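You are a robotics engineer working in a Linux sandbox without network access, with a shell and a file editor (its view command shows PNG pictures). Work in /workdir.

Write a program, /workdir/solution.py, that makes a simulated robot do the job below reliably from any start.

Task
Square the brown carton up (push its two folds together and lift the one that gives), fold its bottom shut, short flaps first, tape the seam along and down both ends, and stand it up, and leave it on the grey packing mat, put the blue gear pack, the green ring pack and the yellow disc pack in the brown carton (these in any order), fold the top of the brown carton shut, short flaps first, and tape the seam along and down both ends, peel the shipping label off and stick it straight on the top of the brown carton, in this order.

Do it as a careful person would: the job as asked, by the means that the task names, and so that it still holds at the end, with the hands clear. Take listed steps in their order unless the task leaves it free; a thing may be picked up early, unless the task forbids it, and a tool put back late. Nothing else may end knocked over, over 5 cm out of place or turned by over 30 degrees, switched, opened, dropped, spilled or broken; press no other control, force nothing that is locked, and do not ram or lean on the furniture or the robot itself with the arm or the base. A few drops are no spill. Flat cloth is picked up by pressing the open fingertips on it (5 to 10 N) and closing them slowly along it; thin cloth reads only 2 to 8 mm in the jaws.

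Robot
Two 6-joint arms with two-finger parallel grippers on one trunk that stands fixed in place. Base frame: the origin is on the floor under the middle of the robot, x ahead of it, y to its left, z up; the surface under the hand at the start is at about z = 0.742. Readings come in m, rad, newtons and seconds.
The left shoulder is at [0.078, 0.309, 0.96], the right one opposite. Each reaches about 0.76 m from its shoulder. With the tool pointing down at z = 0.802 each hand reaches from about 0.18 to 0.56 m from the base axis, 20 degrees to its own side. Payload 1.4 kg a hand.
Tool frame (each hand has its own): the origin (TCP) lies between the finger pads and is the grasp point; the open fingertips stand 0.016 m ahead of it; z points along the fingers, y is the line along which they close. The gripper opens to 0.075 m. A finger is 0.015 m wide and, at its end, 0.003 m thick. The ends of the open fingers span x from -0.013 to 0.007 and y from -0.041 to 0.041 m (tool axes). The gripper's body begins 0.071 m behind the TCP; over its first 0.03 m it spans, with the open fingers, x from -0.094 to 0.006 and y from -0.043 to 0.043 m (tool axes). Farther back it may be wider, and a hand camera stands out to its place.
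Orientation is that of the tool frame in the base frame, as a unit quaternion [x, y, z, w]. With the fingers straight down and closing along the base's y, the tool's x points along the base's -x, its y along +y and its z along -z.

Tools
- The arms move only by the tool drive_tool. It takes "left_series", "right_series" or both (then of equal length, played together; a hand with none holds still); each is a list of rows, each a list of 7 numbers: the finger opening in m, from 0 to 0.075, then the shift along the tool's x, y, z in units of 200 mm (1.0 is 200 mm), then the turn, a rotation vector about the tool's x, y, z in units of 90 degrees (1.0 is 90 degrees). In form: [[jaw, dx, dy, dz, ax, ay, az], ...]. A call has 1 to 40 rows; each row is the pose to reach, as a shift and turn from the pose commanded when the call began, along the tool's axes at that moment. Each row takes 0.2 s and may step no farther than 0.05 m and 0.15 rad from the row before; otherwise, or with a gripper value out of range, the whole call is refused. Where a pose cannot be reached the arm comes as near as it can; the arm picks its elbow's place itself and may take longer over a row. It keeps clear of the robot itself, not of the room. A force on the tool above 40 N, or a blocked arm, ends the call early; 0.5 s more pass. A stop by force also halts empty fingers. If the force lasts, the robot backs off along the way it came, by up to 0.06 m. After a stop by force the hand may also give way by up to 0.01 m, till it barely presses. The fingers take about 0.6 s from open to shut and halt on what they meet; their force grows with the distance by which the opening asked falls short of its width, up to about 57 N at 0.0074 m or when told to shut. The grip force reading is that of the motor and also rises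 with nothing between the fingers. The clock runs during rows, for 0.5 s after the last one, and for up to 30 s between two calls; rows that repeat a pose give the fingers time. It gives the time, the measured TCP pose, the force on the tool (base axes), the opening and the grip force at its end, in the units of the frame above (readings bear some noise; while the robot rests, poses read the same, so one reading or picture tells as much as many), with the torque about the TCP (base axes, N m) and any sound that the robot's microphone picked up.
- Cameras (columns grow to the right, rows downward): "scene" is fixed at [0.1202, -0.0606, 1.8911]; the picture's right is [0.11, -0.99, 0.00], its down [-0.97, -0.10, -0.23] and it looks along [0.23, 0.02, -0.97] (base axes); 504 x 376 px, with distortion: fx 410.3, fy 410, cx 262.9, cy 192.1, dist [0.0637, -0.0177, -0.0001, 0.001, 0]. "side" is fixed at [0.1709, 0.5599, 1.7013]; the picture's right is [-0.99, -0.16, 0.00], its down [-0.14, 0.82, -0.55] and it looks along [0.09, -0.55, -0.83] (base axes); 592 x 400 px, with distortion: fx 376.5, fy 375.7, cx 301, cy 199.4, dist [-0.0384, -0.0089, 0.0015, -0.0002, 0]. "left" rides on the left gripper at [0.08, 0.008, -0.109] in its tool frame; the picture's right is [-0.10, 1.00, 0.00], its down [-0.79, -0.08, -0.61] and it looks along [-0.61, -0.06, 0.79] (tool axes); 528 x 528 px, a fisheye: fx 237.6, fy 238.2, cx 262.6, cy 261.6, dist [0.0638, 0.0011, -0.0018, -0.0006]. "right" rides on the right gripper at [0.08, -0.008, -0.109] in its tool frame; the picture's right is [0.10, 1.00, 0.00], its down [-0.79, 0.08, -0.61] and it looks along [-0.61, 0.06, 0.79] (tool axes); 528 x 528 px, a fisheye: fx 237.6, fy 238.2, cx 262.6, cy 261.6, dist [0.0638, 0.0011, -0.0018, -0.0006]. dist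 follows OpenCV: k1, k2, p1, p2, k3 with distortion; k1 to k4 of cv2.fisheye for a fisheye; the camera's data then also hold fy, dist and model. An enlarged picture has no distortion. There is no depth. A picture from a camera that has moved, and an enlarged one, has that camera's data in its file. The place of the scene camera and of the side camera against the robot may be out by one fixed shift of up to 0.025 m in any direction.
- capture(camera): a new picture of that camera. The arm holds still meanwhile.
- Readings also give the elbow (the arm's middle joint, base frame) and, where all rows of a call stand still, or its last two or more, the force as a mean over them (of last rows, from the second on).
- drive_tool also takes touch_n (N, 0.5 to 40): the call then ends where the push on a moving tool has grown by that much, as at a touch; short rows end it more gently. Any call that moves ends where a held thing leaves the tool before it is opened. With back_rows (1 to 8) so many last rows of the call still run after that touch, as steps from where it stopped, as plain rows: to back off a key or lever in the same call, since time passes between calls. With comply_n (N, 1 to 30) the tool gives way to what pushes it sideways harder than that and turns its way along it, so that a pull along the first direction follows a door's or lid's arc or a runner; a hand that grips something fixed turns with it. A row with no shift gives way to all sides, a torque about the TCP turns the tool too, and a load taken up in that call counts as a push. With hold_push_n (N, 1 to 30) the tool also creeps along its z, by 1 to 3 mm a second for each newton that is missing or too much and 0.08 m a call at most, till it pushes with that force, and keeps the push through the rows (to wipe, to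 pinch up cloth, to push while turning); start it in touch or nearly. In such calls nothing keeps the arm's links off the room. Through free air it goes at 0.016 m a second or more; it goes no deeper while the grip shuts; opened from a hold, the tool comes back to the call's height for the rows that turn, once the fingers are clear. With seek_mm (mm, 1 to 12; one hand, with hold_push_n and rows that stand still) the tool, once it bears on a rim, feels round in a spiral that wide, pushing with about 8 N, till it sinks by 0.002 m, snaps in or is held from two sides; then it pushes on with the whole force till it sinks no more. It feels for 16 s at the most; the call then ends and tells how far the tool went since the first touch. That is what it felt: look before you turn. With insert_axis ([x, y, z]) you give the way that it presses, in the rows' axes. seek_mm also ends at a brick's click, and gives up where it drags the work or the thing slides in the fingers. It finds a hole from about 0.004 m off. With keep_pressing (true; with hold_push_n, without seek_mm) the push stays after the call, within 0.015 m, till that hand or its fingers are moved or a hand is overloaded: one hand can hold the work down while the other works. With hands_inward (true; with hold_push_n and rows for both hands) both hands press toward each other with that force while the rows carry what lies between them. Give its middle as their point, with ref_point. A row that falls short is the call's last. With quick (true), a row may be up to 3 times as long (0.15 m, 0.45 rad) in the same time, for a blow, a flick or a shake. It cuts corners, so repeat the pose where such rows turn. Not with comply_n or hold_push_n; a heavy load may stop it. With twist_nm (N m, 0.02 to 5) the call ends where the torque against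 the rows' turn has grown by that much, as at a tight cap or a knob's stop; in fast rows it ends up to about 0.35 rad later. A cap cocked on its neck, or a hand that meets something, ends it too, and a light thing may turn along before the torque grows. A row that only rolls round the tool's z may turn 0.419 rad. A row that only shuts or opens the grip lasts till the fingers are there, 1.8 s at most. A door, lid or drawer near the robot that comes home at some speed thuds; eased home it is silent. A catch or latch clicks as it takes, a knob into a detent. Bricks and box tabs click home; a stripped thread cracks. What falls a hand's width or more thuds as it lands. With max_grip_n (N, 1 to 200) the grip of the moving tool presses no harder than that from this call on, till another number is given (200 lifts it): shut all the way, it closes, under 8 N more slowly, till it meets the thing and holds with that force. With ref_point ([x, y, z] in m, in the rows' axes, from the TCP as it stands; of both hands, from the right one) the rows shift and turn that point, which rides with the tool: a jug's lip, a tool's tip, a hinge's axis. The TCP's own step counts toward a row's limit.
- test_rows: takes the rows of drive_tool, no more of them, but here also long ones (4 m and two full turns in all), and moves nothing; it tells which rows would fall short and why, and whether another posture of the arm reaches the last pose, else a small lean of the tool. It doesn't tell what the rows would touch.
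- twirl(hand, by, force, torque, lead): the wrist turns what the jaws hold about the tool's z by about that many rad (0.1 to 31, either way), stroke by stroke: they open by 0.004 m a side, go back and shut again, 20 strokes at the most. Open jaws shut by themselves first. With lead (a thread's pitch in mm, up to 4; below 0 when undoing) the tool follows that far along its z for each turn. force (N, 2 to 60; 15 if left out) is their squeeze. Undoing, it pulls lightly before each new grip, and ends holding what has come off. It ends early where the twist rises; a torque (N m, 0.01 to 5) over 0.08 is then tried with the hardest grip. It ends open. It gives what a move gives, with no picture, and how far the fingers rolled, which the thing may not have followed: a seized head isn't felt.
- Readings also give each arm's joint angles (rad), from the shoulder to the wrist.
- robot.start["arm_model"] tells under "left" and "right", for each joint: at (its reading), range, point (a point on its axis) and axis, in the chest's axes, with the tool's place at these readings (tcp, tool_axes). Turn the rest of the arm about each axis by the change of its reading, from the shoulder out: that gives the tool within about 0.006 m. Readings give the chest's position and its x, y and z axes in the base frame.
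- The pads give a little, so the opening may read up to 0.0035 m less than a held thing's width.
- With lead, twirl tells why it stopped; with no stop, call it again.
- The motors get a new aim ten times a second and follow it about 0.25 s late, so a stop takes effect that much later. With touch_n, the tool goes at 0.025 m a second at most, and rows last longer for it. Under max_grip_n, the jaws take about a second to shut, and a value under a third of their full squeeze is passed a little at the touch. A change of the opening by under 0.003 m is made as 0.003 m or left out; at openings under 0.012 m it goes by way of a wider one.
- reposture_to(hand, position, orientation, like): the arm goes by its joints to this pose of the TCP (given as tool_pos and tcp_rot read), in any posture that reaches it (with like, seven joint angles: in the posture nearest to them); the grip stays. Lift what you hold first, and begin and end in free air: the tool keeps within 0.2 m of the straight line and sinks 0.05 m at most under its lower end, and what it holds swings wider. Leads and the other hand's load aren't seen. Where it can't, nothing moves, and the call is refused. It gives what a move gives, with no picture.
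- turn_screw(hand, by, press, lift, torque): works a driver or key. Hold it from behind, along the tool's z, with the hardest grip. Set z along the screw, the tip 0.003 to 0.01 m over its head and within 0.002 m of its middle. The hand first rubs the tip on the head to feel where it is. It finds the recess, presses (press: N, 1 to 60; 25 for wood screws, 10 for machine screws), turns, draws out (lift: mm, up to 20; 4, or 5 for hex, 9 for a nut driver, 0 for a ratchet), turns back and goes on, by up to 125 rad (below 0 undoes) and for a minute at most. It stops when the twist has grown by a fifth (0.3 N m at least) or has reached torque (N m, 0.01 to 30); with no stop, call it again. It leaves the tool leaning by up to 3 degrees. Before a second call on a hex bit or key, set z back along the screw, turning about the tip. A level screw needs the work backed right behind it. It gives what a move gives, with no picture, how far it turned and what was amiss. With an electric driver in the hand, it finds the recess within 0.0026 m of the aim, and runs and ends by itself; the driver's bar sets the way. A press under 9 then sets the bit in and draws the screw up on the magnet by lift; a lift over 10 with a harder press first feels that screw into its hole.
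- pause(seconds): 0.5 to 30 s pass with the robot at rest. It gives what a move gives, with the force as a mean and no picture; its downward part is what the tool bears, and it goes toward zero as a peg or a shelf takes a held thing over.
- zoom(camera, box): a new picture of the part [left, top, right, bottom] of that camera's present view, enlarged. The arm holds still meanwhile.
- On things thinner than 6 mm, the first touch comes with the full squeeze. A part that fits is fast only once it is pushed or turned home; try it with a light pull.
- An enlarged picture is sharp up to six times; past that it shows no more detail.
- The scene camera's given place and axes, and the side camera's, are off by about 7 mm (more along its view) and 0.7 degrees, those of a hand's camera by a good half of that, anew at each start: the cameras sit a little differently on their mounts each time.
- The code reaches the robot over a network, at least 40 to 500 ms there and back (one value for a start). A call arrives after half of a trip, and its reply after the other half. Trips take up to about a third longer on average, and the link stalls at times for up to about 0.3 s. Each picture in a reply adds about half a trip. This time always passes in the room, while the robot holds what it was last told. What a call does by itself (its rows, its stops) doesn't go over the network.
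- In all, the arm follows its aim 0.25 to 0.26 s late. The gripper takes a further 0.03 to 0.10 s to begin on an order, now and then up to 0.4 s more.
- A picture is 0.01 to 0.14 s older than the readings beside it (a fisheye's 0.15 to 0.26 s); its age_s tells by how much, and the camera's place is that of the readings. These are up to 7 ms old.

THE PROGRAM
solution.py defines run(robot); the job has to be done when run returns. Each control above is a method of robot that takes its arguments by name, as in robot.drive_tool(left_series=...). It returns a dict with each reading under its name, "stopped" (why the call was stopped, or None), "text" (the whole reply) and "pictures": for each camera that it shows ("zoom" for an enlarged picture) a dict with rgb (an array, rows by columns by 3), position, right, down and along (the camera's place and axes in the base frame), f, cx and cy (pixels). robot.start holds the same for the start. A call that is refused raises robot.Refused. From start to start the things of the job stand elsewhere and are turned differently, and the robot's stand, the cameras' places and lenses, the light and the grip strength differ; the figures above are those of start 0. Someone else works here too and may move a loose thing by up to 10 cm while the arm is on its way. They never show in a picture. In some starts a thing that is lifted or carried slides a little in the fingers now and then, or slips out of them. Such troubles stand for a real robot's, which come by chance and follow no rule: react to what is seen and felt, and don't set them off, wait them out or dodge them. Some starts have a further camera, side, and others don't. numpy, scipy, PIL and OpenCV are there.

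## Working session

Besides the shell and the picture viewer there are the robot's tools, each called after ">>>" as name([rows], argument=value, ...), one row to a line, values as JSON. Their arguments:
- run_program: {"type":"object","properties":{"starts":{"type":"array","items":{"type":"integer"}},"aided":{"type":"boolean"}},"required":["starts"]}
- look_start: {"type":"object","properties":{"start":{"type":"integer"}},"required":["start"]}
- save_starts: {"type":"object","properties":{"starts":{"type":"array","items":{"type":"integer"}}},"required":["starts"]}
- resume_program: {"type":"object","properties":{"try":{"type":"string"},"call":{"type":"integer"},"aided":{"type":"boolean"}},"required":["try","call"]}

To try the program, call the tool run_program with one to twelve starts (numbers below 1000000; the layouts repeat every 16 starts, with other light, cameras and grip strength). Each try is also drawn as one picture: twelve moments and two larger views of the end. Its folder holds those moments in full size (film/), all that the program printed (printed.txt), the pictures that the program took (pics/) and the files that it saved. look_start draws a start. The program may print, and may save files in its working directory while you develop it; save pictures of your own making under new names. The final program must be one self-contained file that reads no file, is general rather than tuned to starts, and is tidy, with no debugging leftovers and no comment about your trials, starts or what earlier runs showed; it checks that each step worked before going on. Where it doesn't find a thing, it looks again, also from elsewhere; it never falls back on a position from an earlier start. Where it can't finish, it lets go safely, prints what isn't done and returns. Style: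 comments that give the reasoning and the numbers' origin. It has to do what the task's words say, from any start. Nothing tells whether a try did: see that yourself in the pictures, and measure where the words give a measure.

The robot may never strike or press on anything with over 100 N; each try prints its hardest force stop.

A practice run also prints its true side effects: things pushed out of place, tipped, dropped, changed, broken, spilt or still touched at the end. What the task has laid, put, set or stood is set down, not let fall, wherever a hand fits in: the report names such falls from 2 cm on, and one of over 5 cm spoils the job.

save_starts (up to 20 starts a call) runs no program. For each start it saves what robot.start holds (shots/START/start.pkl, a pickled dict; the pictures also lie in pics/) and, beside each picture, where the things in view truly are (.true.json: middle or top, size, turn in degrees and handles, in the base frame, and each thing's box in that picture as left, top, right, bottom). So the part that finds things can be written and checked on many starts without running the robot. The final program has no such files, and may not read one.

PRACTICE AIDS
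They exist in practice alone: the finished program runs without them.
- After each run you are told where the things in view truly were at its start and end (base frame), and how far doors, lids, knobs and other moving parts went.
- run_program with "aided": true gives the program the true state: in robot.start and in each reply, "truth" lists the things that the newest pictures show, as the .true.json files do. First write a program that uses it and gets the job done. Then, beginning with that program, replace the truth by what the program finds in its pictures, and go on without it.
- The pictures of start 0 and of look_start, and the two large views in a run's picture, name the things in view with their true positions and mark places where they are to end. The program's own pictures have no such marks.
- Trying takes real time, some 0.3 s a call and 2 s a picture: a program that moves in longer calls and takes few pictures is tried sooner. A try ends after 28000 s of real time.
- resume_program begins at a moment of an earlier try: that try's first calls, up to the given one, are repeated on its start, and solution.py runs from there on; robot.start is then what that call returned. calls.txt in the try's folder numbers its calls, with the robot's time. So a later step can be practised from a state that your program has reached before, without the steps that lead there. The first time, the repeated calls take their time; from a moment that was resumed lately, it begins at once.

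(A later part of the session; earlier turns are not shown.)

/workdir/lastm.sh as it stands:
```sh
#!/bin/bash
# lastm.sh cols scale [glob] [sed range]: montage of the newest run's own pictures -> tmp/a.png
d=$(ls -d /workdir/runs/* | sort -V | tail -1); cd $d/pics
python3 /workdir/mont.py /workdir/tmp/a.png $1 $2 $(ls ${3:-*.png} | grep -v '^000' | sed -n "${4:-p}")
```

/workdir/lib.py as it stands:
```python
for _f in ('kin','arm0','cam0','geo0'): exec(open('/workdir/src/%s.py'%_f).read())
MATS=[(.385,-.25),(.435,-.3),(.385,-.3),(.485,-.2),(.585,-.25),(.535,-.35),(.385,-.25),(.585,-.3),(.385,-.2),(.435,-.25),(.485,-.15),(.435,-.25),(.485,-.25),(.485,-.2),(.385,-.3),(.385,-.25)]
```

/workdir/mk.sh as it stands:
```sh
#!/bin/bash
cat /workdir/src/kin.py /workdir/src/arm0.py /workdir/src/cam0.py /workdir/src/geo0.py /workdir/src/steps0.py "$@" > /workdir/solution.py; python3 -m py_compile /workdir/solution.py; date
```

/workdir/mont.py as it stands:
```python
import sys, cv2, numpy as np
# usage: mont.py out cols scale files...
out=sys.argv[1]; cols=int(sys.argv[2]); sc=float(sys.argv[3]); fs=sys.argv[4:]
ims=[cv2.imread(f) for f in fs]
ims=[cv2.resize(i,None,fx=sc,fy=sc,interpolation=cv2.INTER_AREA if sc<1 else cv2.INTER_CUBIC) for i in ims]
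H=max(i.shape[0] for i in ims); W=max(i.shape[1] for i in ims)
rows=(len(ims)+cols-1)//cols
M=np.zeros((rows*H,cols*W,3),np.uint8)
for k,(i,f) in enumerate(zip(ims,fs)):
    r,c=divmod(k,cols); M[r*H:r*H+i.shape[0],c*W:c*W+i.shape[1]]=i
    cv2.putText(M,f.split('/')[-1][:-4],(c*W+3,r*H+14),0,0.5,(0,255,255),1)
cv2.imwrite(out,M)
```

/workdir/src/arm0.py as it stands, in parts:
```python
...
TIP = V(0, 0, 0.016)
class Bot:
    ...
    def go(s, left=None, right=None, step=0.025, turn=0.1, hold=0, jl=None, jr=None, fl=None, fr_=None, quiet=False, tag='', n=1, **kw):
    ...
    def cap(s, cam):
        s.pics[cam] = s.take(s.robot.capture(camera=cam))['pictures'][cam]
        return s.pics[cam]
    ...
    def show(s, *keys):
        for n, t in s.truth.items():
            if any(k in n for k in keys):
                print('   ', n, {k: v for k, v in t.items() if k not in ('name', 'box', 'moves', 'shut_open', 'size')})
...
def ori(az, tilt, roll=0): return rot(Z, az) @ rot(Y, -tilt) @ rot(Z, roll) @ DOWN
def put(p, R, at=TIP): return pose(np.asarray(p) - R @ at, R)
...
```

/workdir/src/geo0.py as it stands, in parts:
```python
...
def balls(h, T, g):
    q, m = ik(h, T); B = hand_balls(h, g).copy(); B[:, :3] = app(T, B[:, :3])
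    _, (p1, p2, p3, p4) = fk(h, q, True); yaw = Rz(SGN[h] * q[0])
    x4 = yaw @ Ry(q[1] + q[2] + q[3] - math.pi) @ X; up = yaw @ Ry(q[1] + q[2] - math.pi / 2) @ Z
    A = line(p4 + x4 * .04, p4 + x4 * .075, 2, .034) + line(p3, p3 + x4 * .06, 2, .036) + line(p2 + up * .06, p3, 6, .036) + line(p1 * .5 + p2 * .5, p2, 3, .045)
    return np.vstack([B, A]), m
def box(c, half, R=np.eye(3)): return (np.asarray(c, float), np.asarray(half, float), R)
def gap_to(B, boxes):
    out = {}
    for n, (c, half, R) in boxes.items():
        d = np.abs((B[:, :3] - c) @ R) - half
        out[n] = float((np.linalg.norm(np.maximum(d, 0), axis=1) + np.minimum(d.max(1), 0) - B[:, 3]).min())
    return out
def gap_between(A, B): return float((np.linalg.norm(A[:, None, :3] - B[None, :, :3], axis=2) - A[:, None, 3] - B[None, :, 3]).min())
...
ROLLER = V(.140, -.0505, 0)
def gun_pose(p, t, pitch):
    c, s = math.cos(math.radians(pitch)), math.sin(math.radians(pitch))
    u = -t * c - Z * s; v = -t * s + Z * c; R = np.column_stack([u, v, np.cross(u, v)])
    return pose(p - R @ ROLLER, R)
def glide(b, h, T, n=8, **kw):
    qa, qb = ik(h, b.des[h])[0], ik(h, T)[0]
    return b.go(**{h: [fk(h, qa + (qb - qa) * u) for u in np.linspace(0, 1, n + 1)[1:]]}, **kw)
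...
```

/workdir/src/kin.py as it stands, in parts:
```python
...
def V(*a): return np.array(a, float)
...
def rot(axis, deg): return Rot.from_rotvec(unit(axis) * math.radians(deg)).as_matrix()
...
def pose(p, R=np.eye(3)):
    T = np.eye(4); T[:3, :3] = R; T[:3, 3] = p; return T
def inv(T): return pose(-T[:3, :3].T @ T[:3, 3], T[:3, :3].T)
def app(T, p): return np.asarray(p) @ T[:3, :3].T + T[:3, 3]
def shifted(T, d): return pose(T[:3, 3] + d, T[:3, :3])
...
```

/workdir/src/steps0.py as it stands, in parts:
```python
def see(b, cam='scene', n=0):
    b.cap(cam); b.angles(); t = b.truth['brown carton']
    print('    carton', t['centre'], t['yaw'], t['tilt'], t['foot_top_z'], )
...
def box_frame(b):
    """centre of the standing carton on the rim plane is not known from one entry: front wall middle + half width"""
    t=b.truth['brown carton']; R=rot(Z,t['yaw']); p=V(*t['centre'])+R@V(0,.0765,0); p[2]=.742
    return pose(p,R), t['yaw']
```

View /workdir/tmp/a.png

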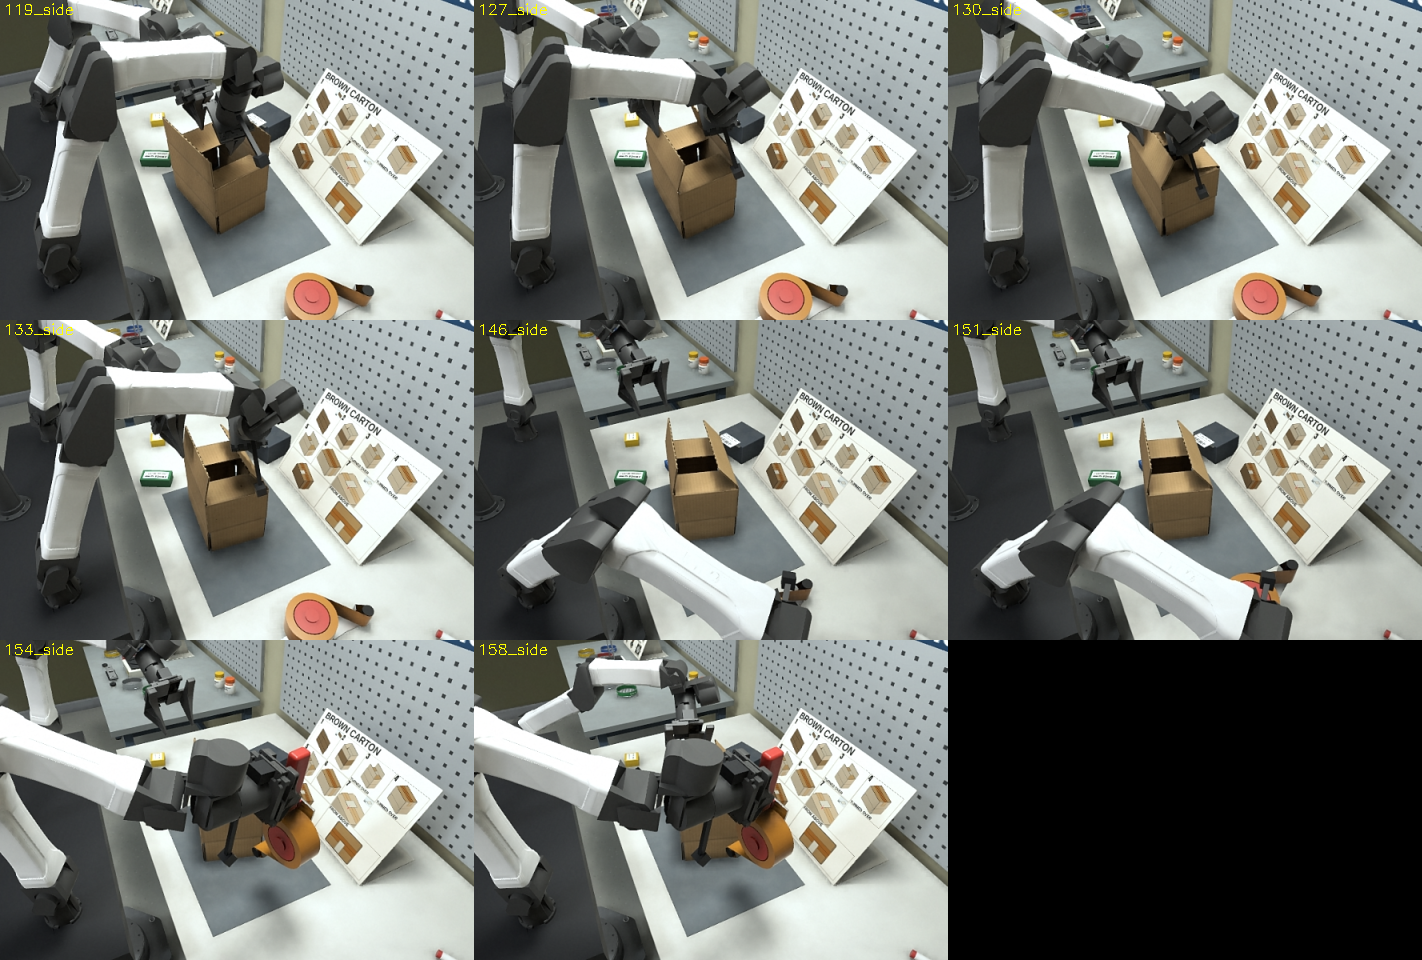

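```bash
cd /workdir
cat >> src/geo0.py <<'E'
def long_pose(C, yaw, s, th, zh=.1775, a0=-.02, r=.053, extra=0):
    t=math.radians(th); n=V(0,-math.cos(t),math.sin(t)); d=V(0,math.sin(t),math.cos(t))
    off=.005+extra+(0 if s>0 else max(0,math.tan(math.radians(46-th)))*(.075-r))
    p=V(0,-.0765,zh)+d*r+n*off; p[1]*=s; n[1]*=s; p[0]=a0-s*(.008+.03*np.clip((th-40)/50,0,1))
    return put(app(C,p),ori(yaw+45,58,0) if s>0 else ori(yaw+135,42,0)), -C[:3,:3]@n
E
cat > tmp/s4.py <<'E'
exec(open('/workdir/lib.py').read())
for c,yaw,zh in (((.449,-.1475),-78,.1775),((.42,-.15),-90,.1775),((.505,-.2),-90,.104),((.455,-.25),-90,.104),((.505,-.2),-78,.104)):
  C=pose(V(*c,.742),rot(Z,yaw)); o=[]
  for th in (0,30,60,100):
    a,ma=balls('left',long_pose(C,yaw,1,th,zh)[0],0); cc,mc=balls('right',long_pose(C,yaw,-1,th,zh)[0],0); o.append('%.2f %.2f %.0f |'%(ma,mc,1000*gap_between(a,cc)))
  print(c,yaw,*o)
E
python3 tmp/s4.py
```

```text
(0.449, -0.1475) -78 1.11 0.56 80 | 1.16 0.82 51 | 1.21 0.92 36 | 1.16 1.02 48 |
(0.42, -0.15) -90 1.16 0.90 114 | 1.21 0.97 51 | 1.17 1.06 36 | 1.06 1.00 48 |
(0.505, -0.2) -90 1.17 0.59 106 | 1.02 1.01 51 | 1.03 1.09 36 | 1.16 1.07 48 |
(0.455, -0.25) -90 1.00 1.02 100 | 0.89 1.04 51 | 0.92 1.02 36 | 1.08 1.00 48 |
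(0.505, -0.2) -78 0.94 0.43 65 | 0.87 0.84 51 | 0.94 0.97 36 | 1.13 0.95 48 |
```

```bash
cd /workdir && cat >> src/steps0.py <<'E'
def get_gun(b, G0):
    Tg=put(V(-.045,-.017,-.018),ori(0,10,180)); Tu=put(V(-.06,-.017,-.018),ori(0,25,0))
    G1=pose(V(.45,-.541,.769),rot(Z,45)); b.at['right']=TIP
    b.go(right=put(V(.42,-.40,.98),ori(0,45,0)),jr=.06,quiet=True); glide(b,'right',shifted(G0@Tu,Z*.08),quiet=True)
    b.go(right=G0@Tu,step=0.015,hold=1,quiet=True); b.go(jr=0,hold=3,quiet=True)
    b.mass['right']=(0.38,app(inv(Tu),V(0.01,0,0)))
    b.go(right=[shifted(G0@Tu,Z*.025),shifted(G1@Tu,Z*.025),G1@Tu],step=0.01,hold=1,quiet=True)
    b.mass['right']=(0,TIP); b.go(jr=.06,hold=3,quiet=True); b.go(right=shifted(G1@Tu,Z*.08),quiet=True)
    glide(b,'right',shifted(G1@Tg,Z*.08),quiet=True); b.cap('scene'); t=b.truth['red tape gun']
    G1=pose(V(*t['centre']),rot(Z,t['yaw']))
    b.go(right=shifted(G1@Tg,Z*.03),quiet=True); b.go(right=G1@Tg,step=0.01,hold=1,quiet=True); b.go(jr=0,hold=3)
    b.mass['right']=(0.38,app(inv(Tg),V(0.01,0,0))); b.mem['Tg']=Tg; b.mem['G1']=G1
    b.go(right=shifted(G1@Tg,Z*.1),step=0.015,hold=1,quiet=True)
    b.at['right']=app(inv(Tg),ROLLER)
E
cat > exp/e30.py <<'E'

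def run(robot):
    b = Bot(robot); b.cap('scene')
    C, yaw = box_frame(b); A, B = C[:3, 0], C[:3, 1]; P=lambda a,bb,z: app(C,V(a,bb,z))
    b.at['right']=b.at['left']=TIP
    L=lambda t,e=0: long_pose(C,yaw,1,t,extra=e); R=lambda t,e=0: long_pose(C,yaw,-1,t,extra=e)
    b.go(left=put(P(-.09,0,.27),ori(yaw,55,0)),right=put(P(.09,0,.27),ori(yaw+150,45,0)),quiet=True)
    b.go(left=[shifted(L(0,.02)[0],Z*.045),L(0,.015)[0]],right=[shifted(R(0,.005)[0],Z*.04),R(0,.01)[0]],hold=1); see(b)
    for ths in ((0,15),(30,45),(60,75),(90,97)):
        b.go(left=[L(t)[0] for t in ths],right=[R(t)[0] for t in ths],fl=[L(t)[1]*4 for t in ths],fr_=[R(t)[1]*4 for t in ths],step=0.008,hold=1); see(b); b.cap('side')
    b.go(left=[L(t,.015)[0] for t in (70,35)],right=[R(t,.015)[0] for t in (70,35)],fl=Z*0,fr_=Z*0,quiet=True); see(b); b.cap('side')
    b.go(left=put(P(-.12,0,.27),ori(yaw,55,0)),right=put(P(.1,0,.28),ori(yaw+135,50,0)),jl=.075,quiet=True)
    get_gun(b,pose(V(.469,-.541,.769),rot(Z,10)))
    glide(b,'right',gun_pose(P(.2,0,.15),-A,95)@b.mem['Tg'],hold=1); see(b); b.show('gun')
    C, yaw = box_frame(b); A, B = C[:3, 0], C[:3, 1]; b.mem['C']=C
    b.go(left=[put(P(-.07,0,z),ori(yaw,55,0),V(.006,0,.016)) for z in (.26,.22,.181)],fl=[Z*0,-Z*6,-Z*10],step=.01,hold=1); see(b)
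    b.go(fl=-Z*15,n=2,hold=1); see(b); b.cap('side')
E
./mk.sh exp/e30.py
```

```text
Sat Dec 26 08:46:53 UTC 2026
```

>>> resume_program(try="044_start19", call=93, aided=true)

```text
start 19: the program ran to its end; ended at 210 s after 40 calls; force stops 0; side effects: pk gun is still touched; pk carton left bottom is still touched; pk carton back bottom is still touched; pk carton front bottom is still touched; picture: runs/046_start19/film.png
truly, at the start (base frame, m): brown carton middle [0.476, -0.088, 0.744], turned -76.0 degrees; grey packing mat top [0.485, -0.2, 0.742], turned -90.0 degrees; blue gear pack middle [0.498, 0.085, 0.754], turned -175.0 degrees; brown carton inside top [0.432, -0.099, 0.82], turned -76.0 degrees; green ring pack middle [0.328, 0.078, 0.755], turned 153.0 degrees; yellow disc pack middle [0.386, 0.29, 0.754], turned -104.0 degrees; shipping label middle [0.665, 0.059, 0.815], turned -75.0 degrees; brown carton left bottom flap middle [0.385, -0.074, 0.75], turned to 0.0 degrees (shut 90.0, open 0.0); brown carton front bottom flap middle [0.389, -0.109, 0.744], turned to 0.0 degrees (shut 90.0, open 0.0); brown carton left wall middle [0.467, -0.054, 0.75], turned to 2.0 degrees (shut 90.0, open 0.0); brown carton back bottom flap middle [0.425, -0.255, 0.753], turned to 0.0 degrees (shut 90.0, open 0.0); brown carton right bottom flap middle [0.437, -0.288, 0.746], turned to -0.0 degrees (shut 90.0, open 0.0); brown carton back wall middle [0.511, -0.234, 0.753], turned to 178.0 degrees (shut 90.0, open 0.0); brown carton left top flap middle [0.55, -0.034, 0.75], turned to 0.0 degrees (shut 90.0, open 0.0); brown carton front top flap middle [0.562, -0.067, 0.744], turned to 0.0 degrees (shut 90.0, open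 0.0); brown carton right wall middle [0.519, -0.268, 0.746], turned to 2.0 degrees (shut 90.0, open 0.0)
truly, at the end (base frame, m): brown carton middle [0.403, -0.128, 0.868], turned -110.0 degrees; blue gear pack middle [0.498, 0.085, 0.754], turned -175.0 degrees; brown carton inside top [0.474, -0.155, 0.913], turned -110.0 degrees; green ring pack middle [0.328, 0.078, 0.755], turned 153.0 degrees; yellow disc pack middle [0.386, 0.29, 0.754], turned -104.0 degrees; shipping label middle [0.665, 0.059, 0.815], turned -75.0 degrees; brown carton left bottom flap middle [0.504, -0.078, 0.893], turned to 125.6 degrees (shut 90.0, open 0.0); brown carton left wall middle [0.514, -0.048, 0.868], turned to 91.2 degrees (shut 90.0, open 0.0); red tape gun middle [0.499, -0.4, 1.021], turned 99.0 degrees; brown carton front bottom flap middle [0.396, -0.126, 0.956], turned to -10.4 degrees (shut 90.0, open 0.0); brown carton back bottom flap middle [0.528, -0.171, 0.951], turned to 33.8 degrees (shut 90.0, open 0.0); brown carton left top flap middle [0.514, -0.049, 0.783], turned to 1.2 degrees (shut 90.0, open 0.0); brown carton back wall middle [0.548, -0.178, 0.868], turned to 88.8 degrees (shut 90.0, open 0.0); brown carton right bottom flap middle [0.449, -0.222, 0.914], turned to 90.9 degrees (shut 90.0, open 0.0); brown carton front top flap middle [0.406, -0.129, 0.78], turned to 4.8 degrees (shut 90.0, open 0.0); brown carton back top flap middle [0.546, -0.178, 0.78], turned to 2.8 degrees (shut 90.0, open 0.0)
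truly, parts that move: brown carton left bottom flap turns from 90 (shut) to 0 (open) degrees: 0 at the start, 0 to 125.6 on the way, 125.6 at the end; brown carton front bottom flap turns from 90 (shut) to 0 (open) degrees: 0 at the start, -10.4 to 15.4 on the way, -10.4 at the end; brown carton left wall turns from 90 (shut) to 0 (open) degrees: 2 at the start, 2 to 91.4 on the way, 91.2 at the end; brown carton back bottom flap turns from 90 (shut) to 0 (open) degrees: 0 at the start, -1.4 to 72.9 on the way, 33.8 at the end; brown carton right bottom flap turns from 90 (shut) to 0 (open) degrees: -0 at the start, -0 to 107.1 on the way, 90.9 at the end; brown carton back wall turns from 90 (shut) to 0 (open) degrees: 178 at the start, 88.6 to 178 on the way, 88.8 at the end; brown carton left top flap turns from 90 (shut) to 0 (open) degrees: 0 at the start, 0 to 1.3 on the way, 1.2 at the end; brown carton front top flap turns from 90 (shut) to 0 (open) degrees: 0 at the start, 0 to 6.1 on the way, 4.8 at the end
] push [1 -0 -1] F [2 -0 2] g0.0
    ang lb=107 fb=-1 bb=-1 rb=107 lt=1 ft=1 rt=-0 bt=1 lw=87 bw=93 rw=87
    carton [0.373, -0.161, 0.868] -78.0 90 [0.818, 0.919]
t149.0  l [0.364 -0.123 0.980] e [-1 1 -0] [0 -0 -0] push [4 0 -2] F [-9 4 0] g0.0
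t149.0  r [0.519 -0.123 0.983] e [1 3 -4] [0 0 0] push [-5 -2 0] F [9 1 2] g0.0
    ang lb=96 fb=9 bb=16 rb=93 lt=1 ft=2 rt=-0 bt=1 lw=87 bw=93 rw=87
    carton [0.373, -0.16, 0.868] -78.0 90 [0.818, 0.919]
t151.8  l [0.374 -0.125 0.972] e [-14 -9 3] [-0 1 -3] push [7 -1 -5] F [-7 -1 6] g0.0
t151.8  r [0.494 -0.134 0.974] e [12 2 2] [0 -3 0] push [-5 -2 -1] F [9 4 5] g0.0
    ang lb=96 fb=15 bb=39 rb=91 lt=1 ft=1 rt=-0 bt=1 lw=89 bw=91 rw=89
    carton [0.378, -0.16, 0.868] -82.0 89 [0.818, 0.919]
t154.6  l [0.374 -0.104 0.934] e [-26 -9 -12] [1 4 -4] push [7 -1 -5] F [-4 -4 4] g0.0
t154.6  r [0.498 -0.156 0.980] e [29 1 30] [-0 -8 -1] push [-4 -0 -6] F [7 3 12] g0.0
    ang lb=96 fb=12 bb=44 rb=91 lt=1 ft=3 rt=-0 bt=1 lw=90 bw=90 rw=90
    carton [0.388, -0.166, 0.874] -87.0 90 [0.817, 0.931]
t157.1  l [0.385 -0.099 0.921] e [-17 -13 -5] [-1 2 -4] push [2 2 -4] F [-4 1 5] g0.0
t157.1  r [0.502 -0.160 0.960] e [34 7 30] [0 -11 1] push [-5 -2 -4] F [3 2 7] g0.0
    ang lb=96 fb=4 bb=73 rb=91 lt=1 ft=2 rt=-0 bt=1 lw=88 bw=92 rw=88
    carton [0.395, -0.16, 0.868] -93.0 90 [0.818, 0.919]
    ang lb=95 fb=6 bb=37 rb=91 lt=1 ft=2 rt=-0 bt=1 lw=90 bw=90 rw=90
    carton [0.393, -0.16, 0.868] -93.0 90 [0.818, 0.919]
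t192.3  r [0.428 -0.592 0.768] e [-0 1 1] [-0 0 0] push [-0 -0 0] F [1 -1 5] g21.8
t202.2  r [0.504 -0.388 1.070] e [2 1 -6] [0 1 -0] push [-1 -1 2] F [2 -2 -3] g21.8
    ang lb=95 fb=6 bb=37 rb=91 lt=1 ft=1 rt=-0 bt=1 lw=87 bw=93 rw=87
    carton [0.408, -0.13, 0.868] -110.0 90 [0.818, 0.919]
    red tape gun {'centre': [0.499, -0.401, 1.022], 'yaw': 98.0, 'tilt': 90, 'foot_top_z': [0.862, 1.181], 'handles': [[0.498, -0.395, 1.117]]}
  !! reach left -0.66 [ 0.5189  1.2375  0.2402  1.4271  0.6311 -1.2804]
t207.2  l [0.474 -0.055 0.918] e [-33 26 -19] [1 2 0] push [0 -3 -12] F [-0 3 12] g74.6
    ang lb=120 fb=-6 bb=33 rb=91 lt=1 ft=6 rt=-0 bt=1 lw=91 bw=89 rw=87
    carton [0.398, -0.126, 0.868] -110.0 88 [0.817, 0.918]
  !! reach left -0.354 [ 0.5189  1.2375  0.2402  1.4271  0.6311 -1.2804]
t208.9  l [0.480 -0.057 0.909] e [-27 24 -28] [1 1 0] push [-1 -2 -16] F [-2 3 17] g74.5
    ang lb=126 fb=-10 bb=34 rb=91 lt=1 ft=5 rt=-0 bt=3 lw=91 bw=89 rw=87
    carton [0.403, -0.128, 0.868] -110.0 90 [0.818, 0.919]
```

```bash
cd /workdir && ./lastm.sh 3 0.8 '*side.png' '2,$p'
```

```text
(no output)
```

View /workdir/tmp/a.png

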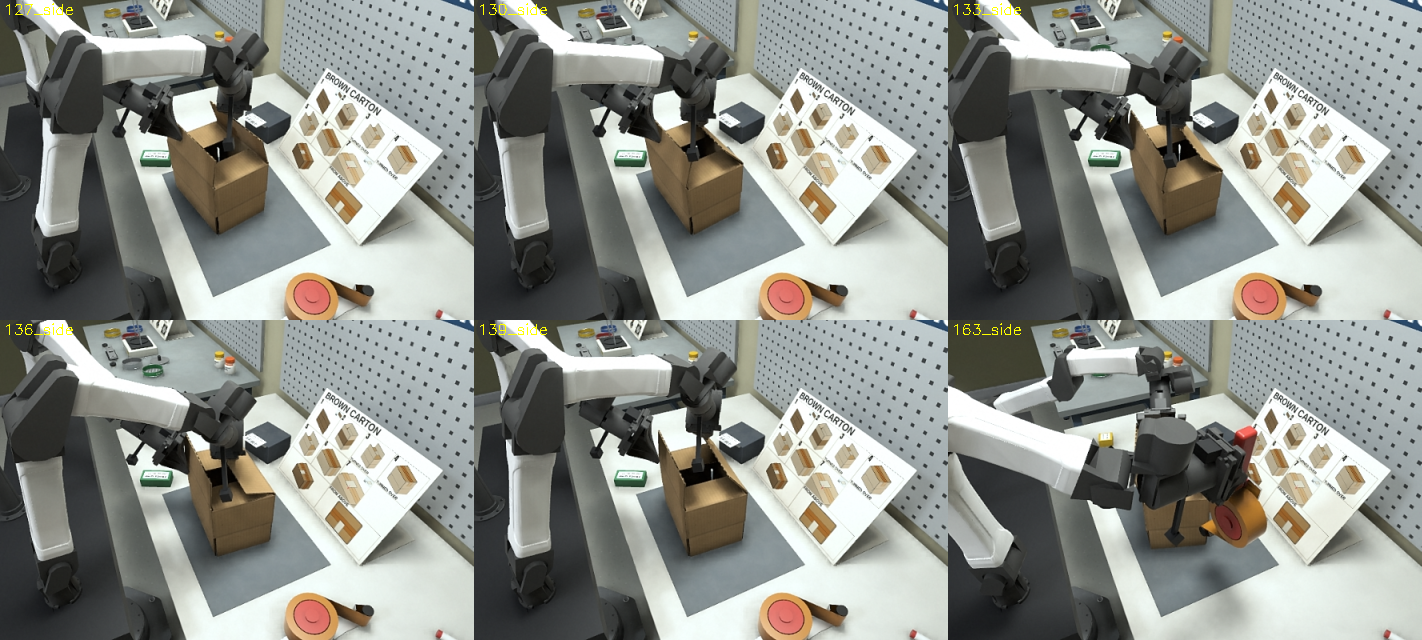

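```bash
cd /workdir
cat >> src/geo0.py <<'E'
def carton_boxes(C, zh, short=(90,90), long=(0,0)):
    R=C[:3,:3]; W={'body':box(app(C,V(0,0,zh/2)),(.112,.078,zh/2),R)}
    for s,t,n in ((1,long[0],'ff'),(-1,long[1],'bf')):
        Q=rot(-X*s,t); W[n]=box(app(C,V(0,-s*.0765,zh)+Q@V(0,0,.0375)),(.108,.002,.0375),R@Q)
    for s,t,n in ((1,short[0],'lf'),(-1,short[1],'rf')):
        Q=rot(Y*s,t); W[n]=box(app(C,V(-s*.111,0,zh-.004)+Q@V(0,0,.0375)),(.002,.072,.0375),R@Q)
    return W
def hook(C, s, R, th, zh, a0, d=.028, lift=0):
    """finger edge across the free edge of long flap s (1 front, -1 back); returns pose, contact point (tool), inward direction"""
    inw=C[:3,1]*s; sy=np.sign((R@Y)@(inw-Z))
    at=V(.006,sy*(.003+.47*d),.016-d); tip=V(.006,sy*.003,.016); w=R@(at-tip); nu=math.degrees(math.atan2(w[2],w@inw)); L=math.hypot(w[2],w@inw)
    t=math.radians(th); H=app(C,V(a0,-s*.0765,zh)); dirn=inw*math.sin(t)+Z*math.cos(t); n=Z*math.sin(t)-inw*math.cos(t)
    if th<90-nu: p=H+dirn*.075+n*.002
    else: p=H+dirn*(.075-L)+n*.002+inw*(w@inw)+Z*w[2]
    return put(p+Z*lift,R,at), at, inw, nu
E
cat > tmp/s4.py <<'E'
exec(open('/workdir/lib.py').read())
for c,yaw,zh in (((.449,-.1475),-78,.1775),((.42,-.15),-90,.1775),((.505,-.2),-90,.104),((.455,-.25),-78,.104),((.505,-.2),-78,.104)):
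  C=pose(V(*c,.742),rot(Z,yaw))
  for h,s,daz,tilt,a0 in (('left',1,-20,62,-.03),('left',1,-10,65,-.03),('right',-1,150,58,.02)):
    o=[]
    for th in (0,30,60,93):
      T,at,inw,nu=hook(C,s,ori(yaw+daz,tilt,0),th,zh,a0); B,m=balls(h,T,0); W=carton_boxes(C,zh,long=(th,0) if s>0 else (47,th))
      d=gap_to(np.vstack([B[22:27],B[49:]]),W); k=min(d,key=d.get); e=gap_to(B,{'o':W['bf' if s>0 else 'ff']})['o']
      o.append('%.2f %s %.0f o%.0f|'%(m,k,d[k]*1000,e*1000))
    print(c,yaw,h,daz,round(nu),*o)
E
python3 tmp/s4.py
```

```text
(0.449, -0.1475) -78 left -20 32 0.77 ff 21 o107| 0.72 ff 14 o72| 0.69 ff 4 o41| 0.68 body 3 o33|
(0.449, -0.1475) -78 left -10 34 0.91 ff 19 o119| 0.85 ff 13 o81| 0.81 ff 4 o49| 0.80 body 2 o41|
(0.449, -0.1475) -78 right 150 33 0.63 bf 22 o49| 0.64 bf 14 o18| 0.64 bf 4 o8| 0.64 ff -0 o-11|
(0.42, -0.15) -90 left -20 32 0.61 ff 21 o107| 0.58 ff 14 o72| 0.56 ff 4 o41| 0.55 body 3 o33|
(0.42, -0.15) -90 left -10 34 0.72 ff 19 o119| 0.67 ff 13 o81| 0.64 ff 4 o49| 0.63 body 2 o41|
(0.42, -0.15) -90 right 150 33 0.76 bf 22 o49| 0.77 bf 14 o18| 0.77 bf 4 o8| 0.77 ff -0 o-11|
(0.505, -0.2) -90 left -20 32 0.30 ff 21 o107| 0.01 ff 14 o72| -0.17 ff 4 o41| -0.19 body 3 o33|
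(0.505, -0.2) -90 left -10 34 0.66 ff 19 o119| 0.39 ff 13 o81| 0.22 ff 4 o49| 0.19 body 2 o41|
(0.505, -0.2) -90 right 150 33 0.69 bf 22 o49| 0.69 bf 14 o18| 0.68 bf 4 o8| 0.68 ff -0 o-11|
(0.455, -0.25) -78 left -20 32 0.54 ff 21 o107| 0.38 ff 14 o72| 0.29 ff 4 o41| 0.29 body 3 o33|
(0.455, -0.25) -78 left -10 34 0.77 ff 19 o119| 0.63 ff 13 o81| 0.54 ff 4 o49| 0.54 body 2 o41|
(0.455, -0.25) -78 right 150 33 0.55 bf 22 o49| 0.54 bf 14 o18| 0.54 bf 4 o8| 0.54 ff -0 o-11|
(0.505, -0.2) -78 left -20 32 0.55 ff 21 o107| 0.35 ff 14 o72| 0.22 ff 4 o41| 0.22 body 3 o33|
(0.505, -0.2) -78 left -10 34 0.82 ff 19 o119| 0.63 ff 13 o81| 0.52 ff 4 o49| 0.50 body 2 o41|
(0.505, -0.2) -78 right 150 33 0.34 bf 22 o49| 0.58 bf 14 o18| 0.58 bf 4 o8| 0.58 ff -0 o-11|
```

```bash
cd /workdir && cat >> src/steps0.py <<'E'
def fold_long(b, h, s, daz, tilt, a0, zh, look=True):
    b.cap('scene'); C, yaw = box_frame(b); R=ori(yaw+daz,tilt,0)
    H=lambda t,lift=0: hook(C,s,R,t,zh,a0,lift=lift)[0]; _,b.at[h],inw,_=hook(C,s,R,0,zh,a0)
    F=lambda t: -Z*10+inw*4*max(0,1-t/30)
    k='fl' if h=='left' else 'fr_'
    b.go(**{h:H(0,.04)},quiet=True); b.go(**{h:H(0,.002)},step=.01,hold=1,quiet=True); b.go(**{k:-Z*7},n=2,quiet=True)
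    for ths in ((5,15,30),(45,60),(75,92)):
        b.go(**{h:[H(t) for t in ths],k:[F(t) for t in ths]},step=0.008,hold=1)
        if look: see(b); b.cap('side')
    b.go(**{h:[H(70),H(45,.005),H(35,.035)],k:[-Z*3,Z*0,Z*0]},quiet=True); see(b)
E
cat > exp/e31.py <<'E'

def run(robot):
    b = Bot(robot); b.cap('scene')
    C, yaw = box_frame(b); A, B = C[:3, 0], C[:3, 1]; P=lambda a,bb,z: app(C,V(a,bb,z))
    b.go(left=put(P(-.06,-.02,.275),ori(yaw,60,0)),right=put(P(.09,0,.28),ori(yaw+150,50,0)),quiet=True)
    b.go(right=put(P(.17,0,.28),ori(yaw+135,50,0)),quiet=True)
    fold_long(b,'left',1,-12,63,-.02,.1775)
    b.go(left=put(P(-.17,-.02,.28),ori(yaw,60,0)),quiet=True,jl=.075)
    fold_long(b,'right',-1,150,55,.01,.1775)
    b.go(right=put(P(.17,0,.28),ori(yaw+135,50,0)),quiet=True); see(b)
    C, yaw = box_frame(b); A, B = C[:3, 0], C[:3, 1]; b.mem['C']=C; b.at['left']=V(.006,0,.016)
    b.go(left=[put(P(-.07,0,z),ori(yaw,55,0),V(.006,0,.016)) for z in (.26,.22,.181)],fl=[Z*0,-Z*6,-Z*10],step=.01,hold=1); see(b)
    b.go(fl=-Z*16,n=2,hold=1); see(b); b.cap('side')
    get_gun(b,pose(V(.469,-.541,.769),rot(Z,10)))
    glide(b,'right',gun_pose(P(.2,0,.15),-A,95)@b.mem['Tg'],hold=1); see(b); b.show('gun')
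E
./mk.sh exp/e31.py
```

```text
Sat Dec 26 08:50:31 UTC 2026
```

>>> resume_program(try="044_start19", call=93, aided=true)

```text
start 19: the program ran to its end; ended at 229 s after 56 calls; force stops 0; side effects: pk carton back is still touched; pk carton left bottom is still touched; pk gun is still touched; pk carton back bottom is still touched; picture: runs/047_start19/film.png
truly, at the start (base frame, m): brown carton middle [0.476, -0.088, 0.744], turned -76.0 degrees; grey packing mat top [0.485, -0.2, 0.742], turned -90.0 degrees; blue gear pack middle [0.498, 0.085, 0.754], turned -175.0 degrees; brown carton inside top [0.432, -0.099, 0.82], turned -76.0 degrees; green ring pack middle [0.328, 0.078, 0.755], turned 153.0 degrees; yellow disc pack middle [0.386, 0.29, 0.754], turned -104.0 degrees; shipping label middle [0.665, 0.059, 0.815], turned -75.0 degrees; brown carton left bottom flap middle [0.385, -0.074, 0.75], turned to 0.0 degrees (shut 90.0, open 0.0); brown carton front bottom flap middle [0.389, -0.109, 0.744], turned to 0.0 degrees (shut 90.0, open 0.0); brown carton left wall middle [0.467, -0.054, 0.75], turned to 2.0 degrees (shut 90.0, open 0.0); brown carton back bottom flap middle [0.425, -0.255, 0.753], turned to 0.0 degrees (shut 90.0, open 0.0); brown carton right bottom flap middle [0.437, -0.288, 0.746], turned to -0.0 degrees (shut 90.0, open 0.0); brown carton back wall middle [0.511, -0.234, 0.753], turned to 178.0 degrees (shut 90.0, open 0.0); brown carton left top flap middle [0.55, -0.034, 0.75], turned to 0.0 degrees (shut 90.0, open 0.0); brown carton front top flap middle [0.562, -0.067, 0.744], turned to 0.0 degrees (shut 90.0, open 0.0); brown carton right wall middle [0.519, -0.268, 0.746],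 turned to 2.0 degrees (shut 90.0, open 0.0)
truly, at the end (base frame, m): brown carton middle [0.311, -0.14, 0.874], turned -84.0 degrees; grey packing mat top [0.485, -0.2, 0.742], turned -90.0 degrees; blue gear pack middle [0.498, 0.085, 0.754], turned -175.0 degrees; brown carton inside top [0.386, -0.129, 0.919], turned -84.0 degrees; green ring pack middle [0.328, 0.078, 0.755], turned 153.0 degrees; yellow disc pack middle [0.386, 0.29, 0.754], turned -104.0 degrees; shipping label middle [0.665, 0.059, 0.815], turned -75.0 degrees; brown carton left bottom flap middle [0.378, -0.055, 0.895], turned to 121.9 degrees (shut 90.0, open 0.0); brown carton left wall middle [0.376, -0.025, 0.867], turned to 87.4 degrees (shut 90.0, open 0.0); red tape gun middle [0.488, -0.401, 1.022], turned 97.0 degrees; brown carton back bottom flap middle [0.441, -0.128, 0.957], turned to 35.9 degrees (shut 90.0, open 0.0); brown carton back wall middle [0.464, -0.131, 0.876], turned to 92.6 degrees (shut 90.0, open 0.0); brown carton left top flap middle [0.378, -0.031, 0.782], turned to 1.1 degrees (shut 90.0, open 0.0); brown carton front bottom flap middle [0.327, -0.133, 0.958], turned to 27.4 degrees (shut 90.0, open 0.0); brown carton back top flap middle [0.464, -0.138, 0.787], turned to 2.6 degrees (shut 90.0, open 0.0); brown carton right bottom flap middle [0.396, -0.206, 0.926], turned to 91.0 degrees (shut 90.0, open 0.0)
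truly, parts that move: brown carton left bottom flap turns from 90 (shut) to 0 (open) degrees: 0 at the start, 0 to 121.9 on the way, 121.9 at the end; brown carton front bottom flap turns from 90 (shut) to 0 (open) degrees: 0 at the start, -1.4 to 55.1 on the way, 27.4 at the end; brown carton left wall turns from 90 (shut) to 0 (open) degrees: 2 at the start, 2 to 87.4 on the way, 87.4 at the end; brown carton back bottom flap turns from 90 (shut) to 0 (open) degrees: 0 at the start, -1.4 to 55.9 on the way, 35.9 at the end; brown carton right bottom flap turns from 90 (shut) to 0 (open) degrees: -0 at the start, -0 to 107.1 on the way, 91 at the end; brown carton back wall turns from 90 (shut) to 0 (open) degrees: 178 at the start, 92.6 to 178 on the way, 92.6 at the end; brown carton left top flap turns from 90 (shut) to 0 (open) degrees: 0 at the start, 0 to 1.3 on the way, 1.1 at the end; brown carton front top flap turns from 90 (shut) to 0 (open) degrees: 0 at the start, -3.9 to 1.6 on the way, 1.1 at the end
2 -1 -10] F [-5 4 11] g0.0
    ang lb=99 fb=15 bb=-1 rb=99 lt=1 ft=-1 rt=-0 bt=1 lw=87 bw=93 rw=87
    carton [0.377, -0.16, 0.868] -78.0 90 [0.818, 0.919]
t155.2  l [0.397 -0.143 0.949] e [-17 -2 -11] [1 4 -2] push [2 1 -9] F [-5 2 9] g0.0
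    ang lb=96 fb=50 bb=-1 rb=95 lt=1 ft=-2 rt=-0 bt=4 lw=87 bw=93 rw=87
    carton [0.378, -0.16, 0.868] -78.0 90 [0.818, 0.919]
t157.6  l [0.397 -0.145 0.942] e [-26 -5 9] [-2 4 -4] push [5 -2 -14] F [-3 2 15] g0.0
    ang lb=96 fb=55 bb=-1 rb=91 lt=1 ft=-4 rt=-0 bt=4 lw=87 bw=93 rw=87
    carton [0.381, -0.159, 0.868] -78.0 90 [0.818, 0.919]
    ang lb=96 fb=28 bb=-1 rb=91 lt=1 ft=-1 rt=-0 bt=4 lw=87 bw=93 rw=87
    carton [0.371, -0.156, 0.868] -79.0 90 [0.818, 0.919]
t171.2  r [0.518 -0.136 0.982] e [11 1 -2] [-1 -3 0] push [-2 -2 -8] F [5 3 10] g0.0
    ang lb=96 fb=28 bb=15 rb=91 lt=1 ft=-1 rt=-0 bt=-4 lw=87 bw=93 rw=87
    carton [0.363, -0.158, 0.868] -79.0 90 [0.818, 0.919]
t174.0  r [0.489 -0.142 0.954] e [8 -1 -5] [-1 -2 0] push [-2 -1 -8] F [5 2 8] g0.0
    ang lb=96 fb=28 bb=50 rb=91 lt=1 ft=-1 rt=-0 bt=-2 lw=87 bw=93 rw=87
    carton [0.365, -0.157, 0.868] -79.0 90 [0.818, 0.919]
t176.5  r [0.492 -0.142 0.944] e [18 1 10] [0 -6 1] push [-3 -1 -10] F [2 1 11] g0.0
    ang lb=96 fb=28 bb=56 rb=91 lt=1 ft=-1 rt=-0 bt=-2 lw=87 bw=93 rw=87
    carton [0.365, -0.157, 0.868] -79.0 90 [0.818, 0.919]
    ang lb=96 fb=28 bb=28 rb=91 lt=1 ft=-1 rt=-0 bt=-0 lw=87 bw=93 rw=87
    carton [0.368, -0.157, 0.868] -79.0 90 [0.818, 0.919]
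    ang lb=96 fb=28 bb=28 rb=91 lt=1 ft=2 rt=-0 bt=-0 lw=87 bw=93 rw=87
    carton [0.368, -0.157, 0.868] -79.0 90 [0.818, 0.919]
t186.8  l [0.418 -0.050 0.907] e [-10 15 -30] [5 4 2] push [-1 0 -5] F [-1 -0 8] g75.0
    ang lb=121 fb=27 bb=33 rb=91 lt=1 ft=1 rt=-0 bt=2 lw=87 bw=93 rw=87
    carton [0.312, -0.143, 0.875] -83.0 89 [0.815, 0.934]
t188.5  l [0.417 -0.049 0.904] e [-10 16 -33] [5 4 2] push [-2 1 -10] F [0 0 16] g75.0
    ang lb=121 fb=27 bb=34 rb=91 lt=1 ft=1 rt=-0 bt=2 lw=87 bw=93 rw=87
    carton [0.311, -0.14, 0.874] -84.0 90 [0.815, 0.933]
t218.9  r [0.430 -0.590 0.768] e [0 0 1] [-0 0 -0] push [-0 -0 0] F [0 -1 5] g21.9
t228.8  r [0.493 -0.388 1.070] e [-0 -0 -6] [0 1 -0] push [-0 -0 1] F [2 -1 -3] g21.8
    ang lb=122 fb=27 bb=36 rb=91 lt=1 ft=1 rt=-0 bt=3 lw=87 bw=93 rw=87
    carton [0.311, -0.14, 0.874] -84.0 89 [0.816, 0.932]
    red tape gun {'centre': [0.488, -0.401, 1.022], 'yaw': 97.0, 'tilt': 90, 'foot_top_z': [0.863, 1.182], 'handles': [[0.486, -0.394, 1.117]]}
```

```bash
cd /workdir && ./lastm.sh 4 0.6 '*side.png' '2,$p'
```

```text
(no output)
```

View /workdir/tmp/a.png

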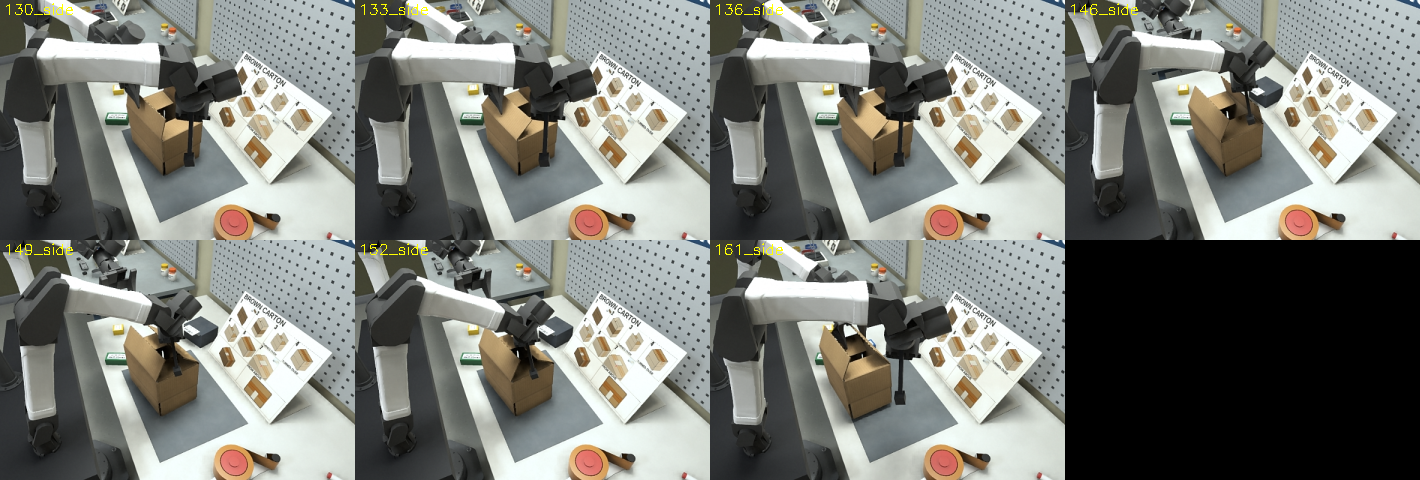

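```bash
cd /workdir
python3 - <<'E'
import re
s=open('/workdir/src/steps0.py').read()
s=s.replace("_,b.at[h],inw,_=hook(C,s,R,0,zh,a0)","_,b.at[h],inw,nu=hook(C,s,R,0,zh,a0)")
s=s.replace("    F=lambda t: -Z*10+inw*4*max(0,1-t/30)\n","""    def F(t):
        n=math.radians(min(nu,90-t)); f=.38/(.075*math.sin(math.radians(t+nu))) if t<90-nu else 7.5
        return f*(inw*math.sin(n)-Z*math.cos(n))
""")
s=s.replace("b.go(**{k:-Z*7},n=2,quiet=True)","b.go(**{k:F(0)*.7},n=2,quiet=True)")
s=s.replace("H=lambda t,lift=0: hook(C,s,R,t,zh,a0,lift=lift)[0];","H=lambda t,lift=0: hook(C,s,R,t,zh,a0,d=.024,lift=lift)[0];")
open('/workdir/src/steps0.py','w').write(s)
E
sed -i "s/fold_long(b,'left',1,-12,63,-.02/fold_long(b,'left',1,-18,65,-.03/; s/fold_long(b,'right',-1,150,55,.01/fold_long(b,'right',-1,150,58,.02/" exp/e31.py; ./mk.sh exp/e31.py
```

```text
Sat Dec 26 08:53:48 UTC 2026
```

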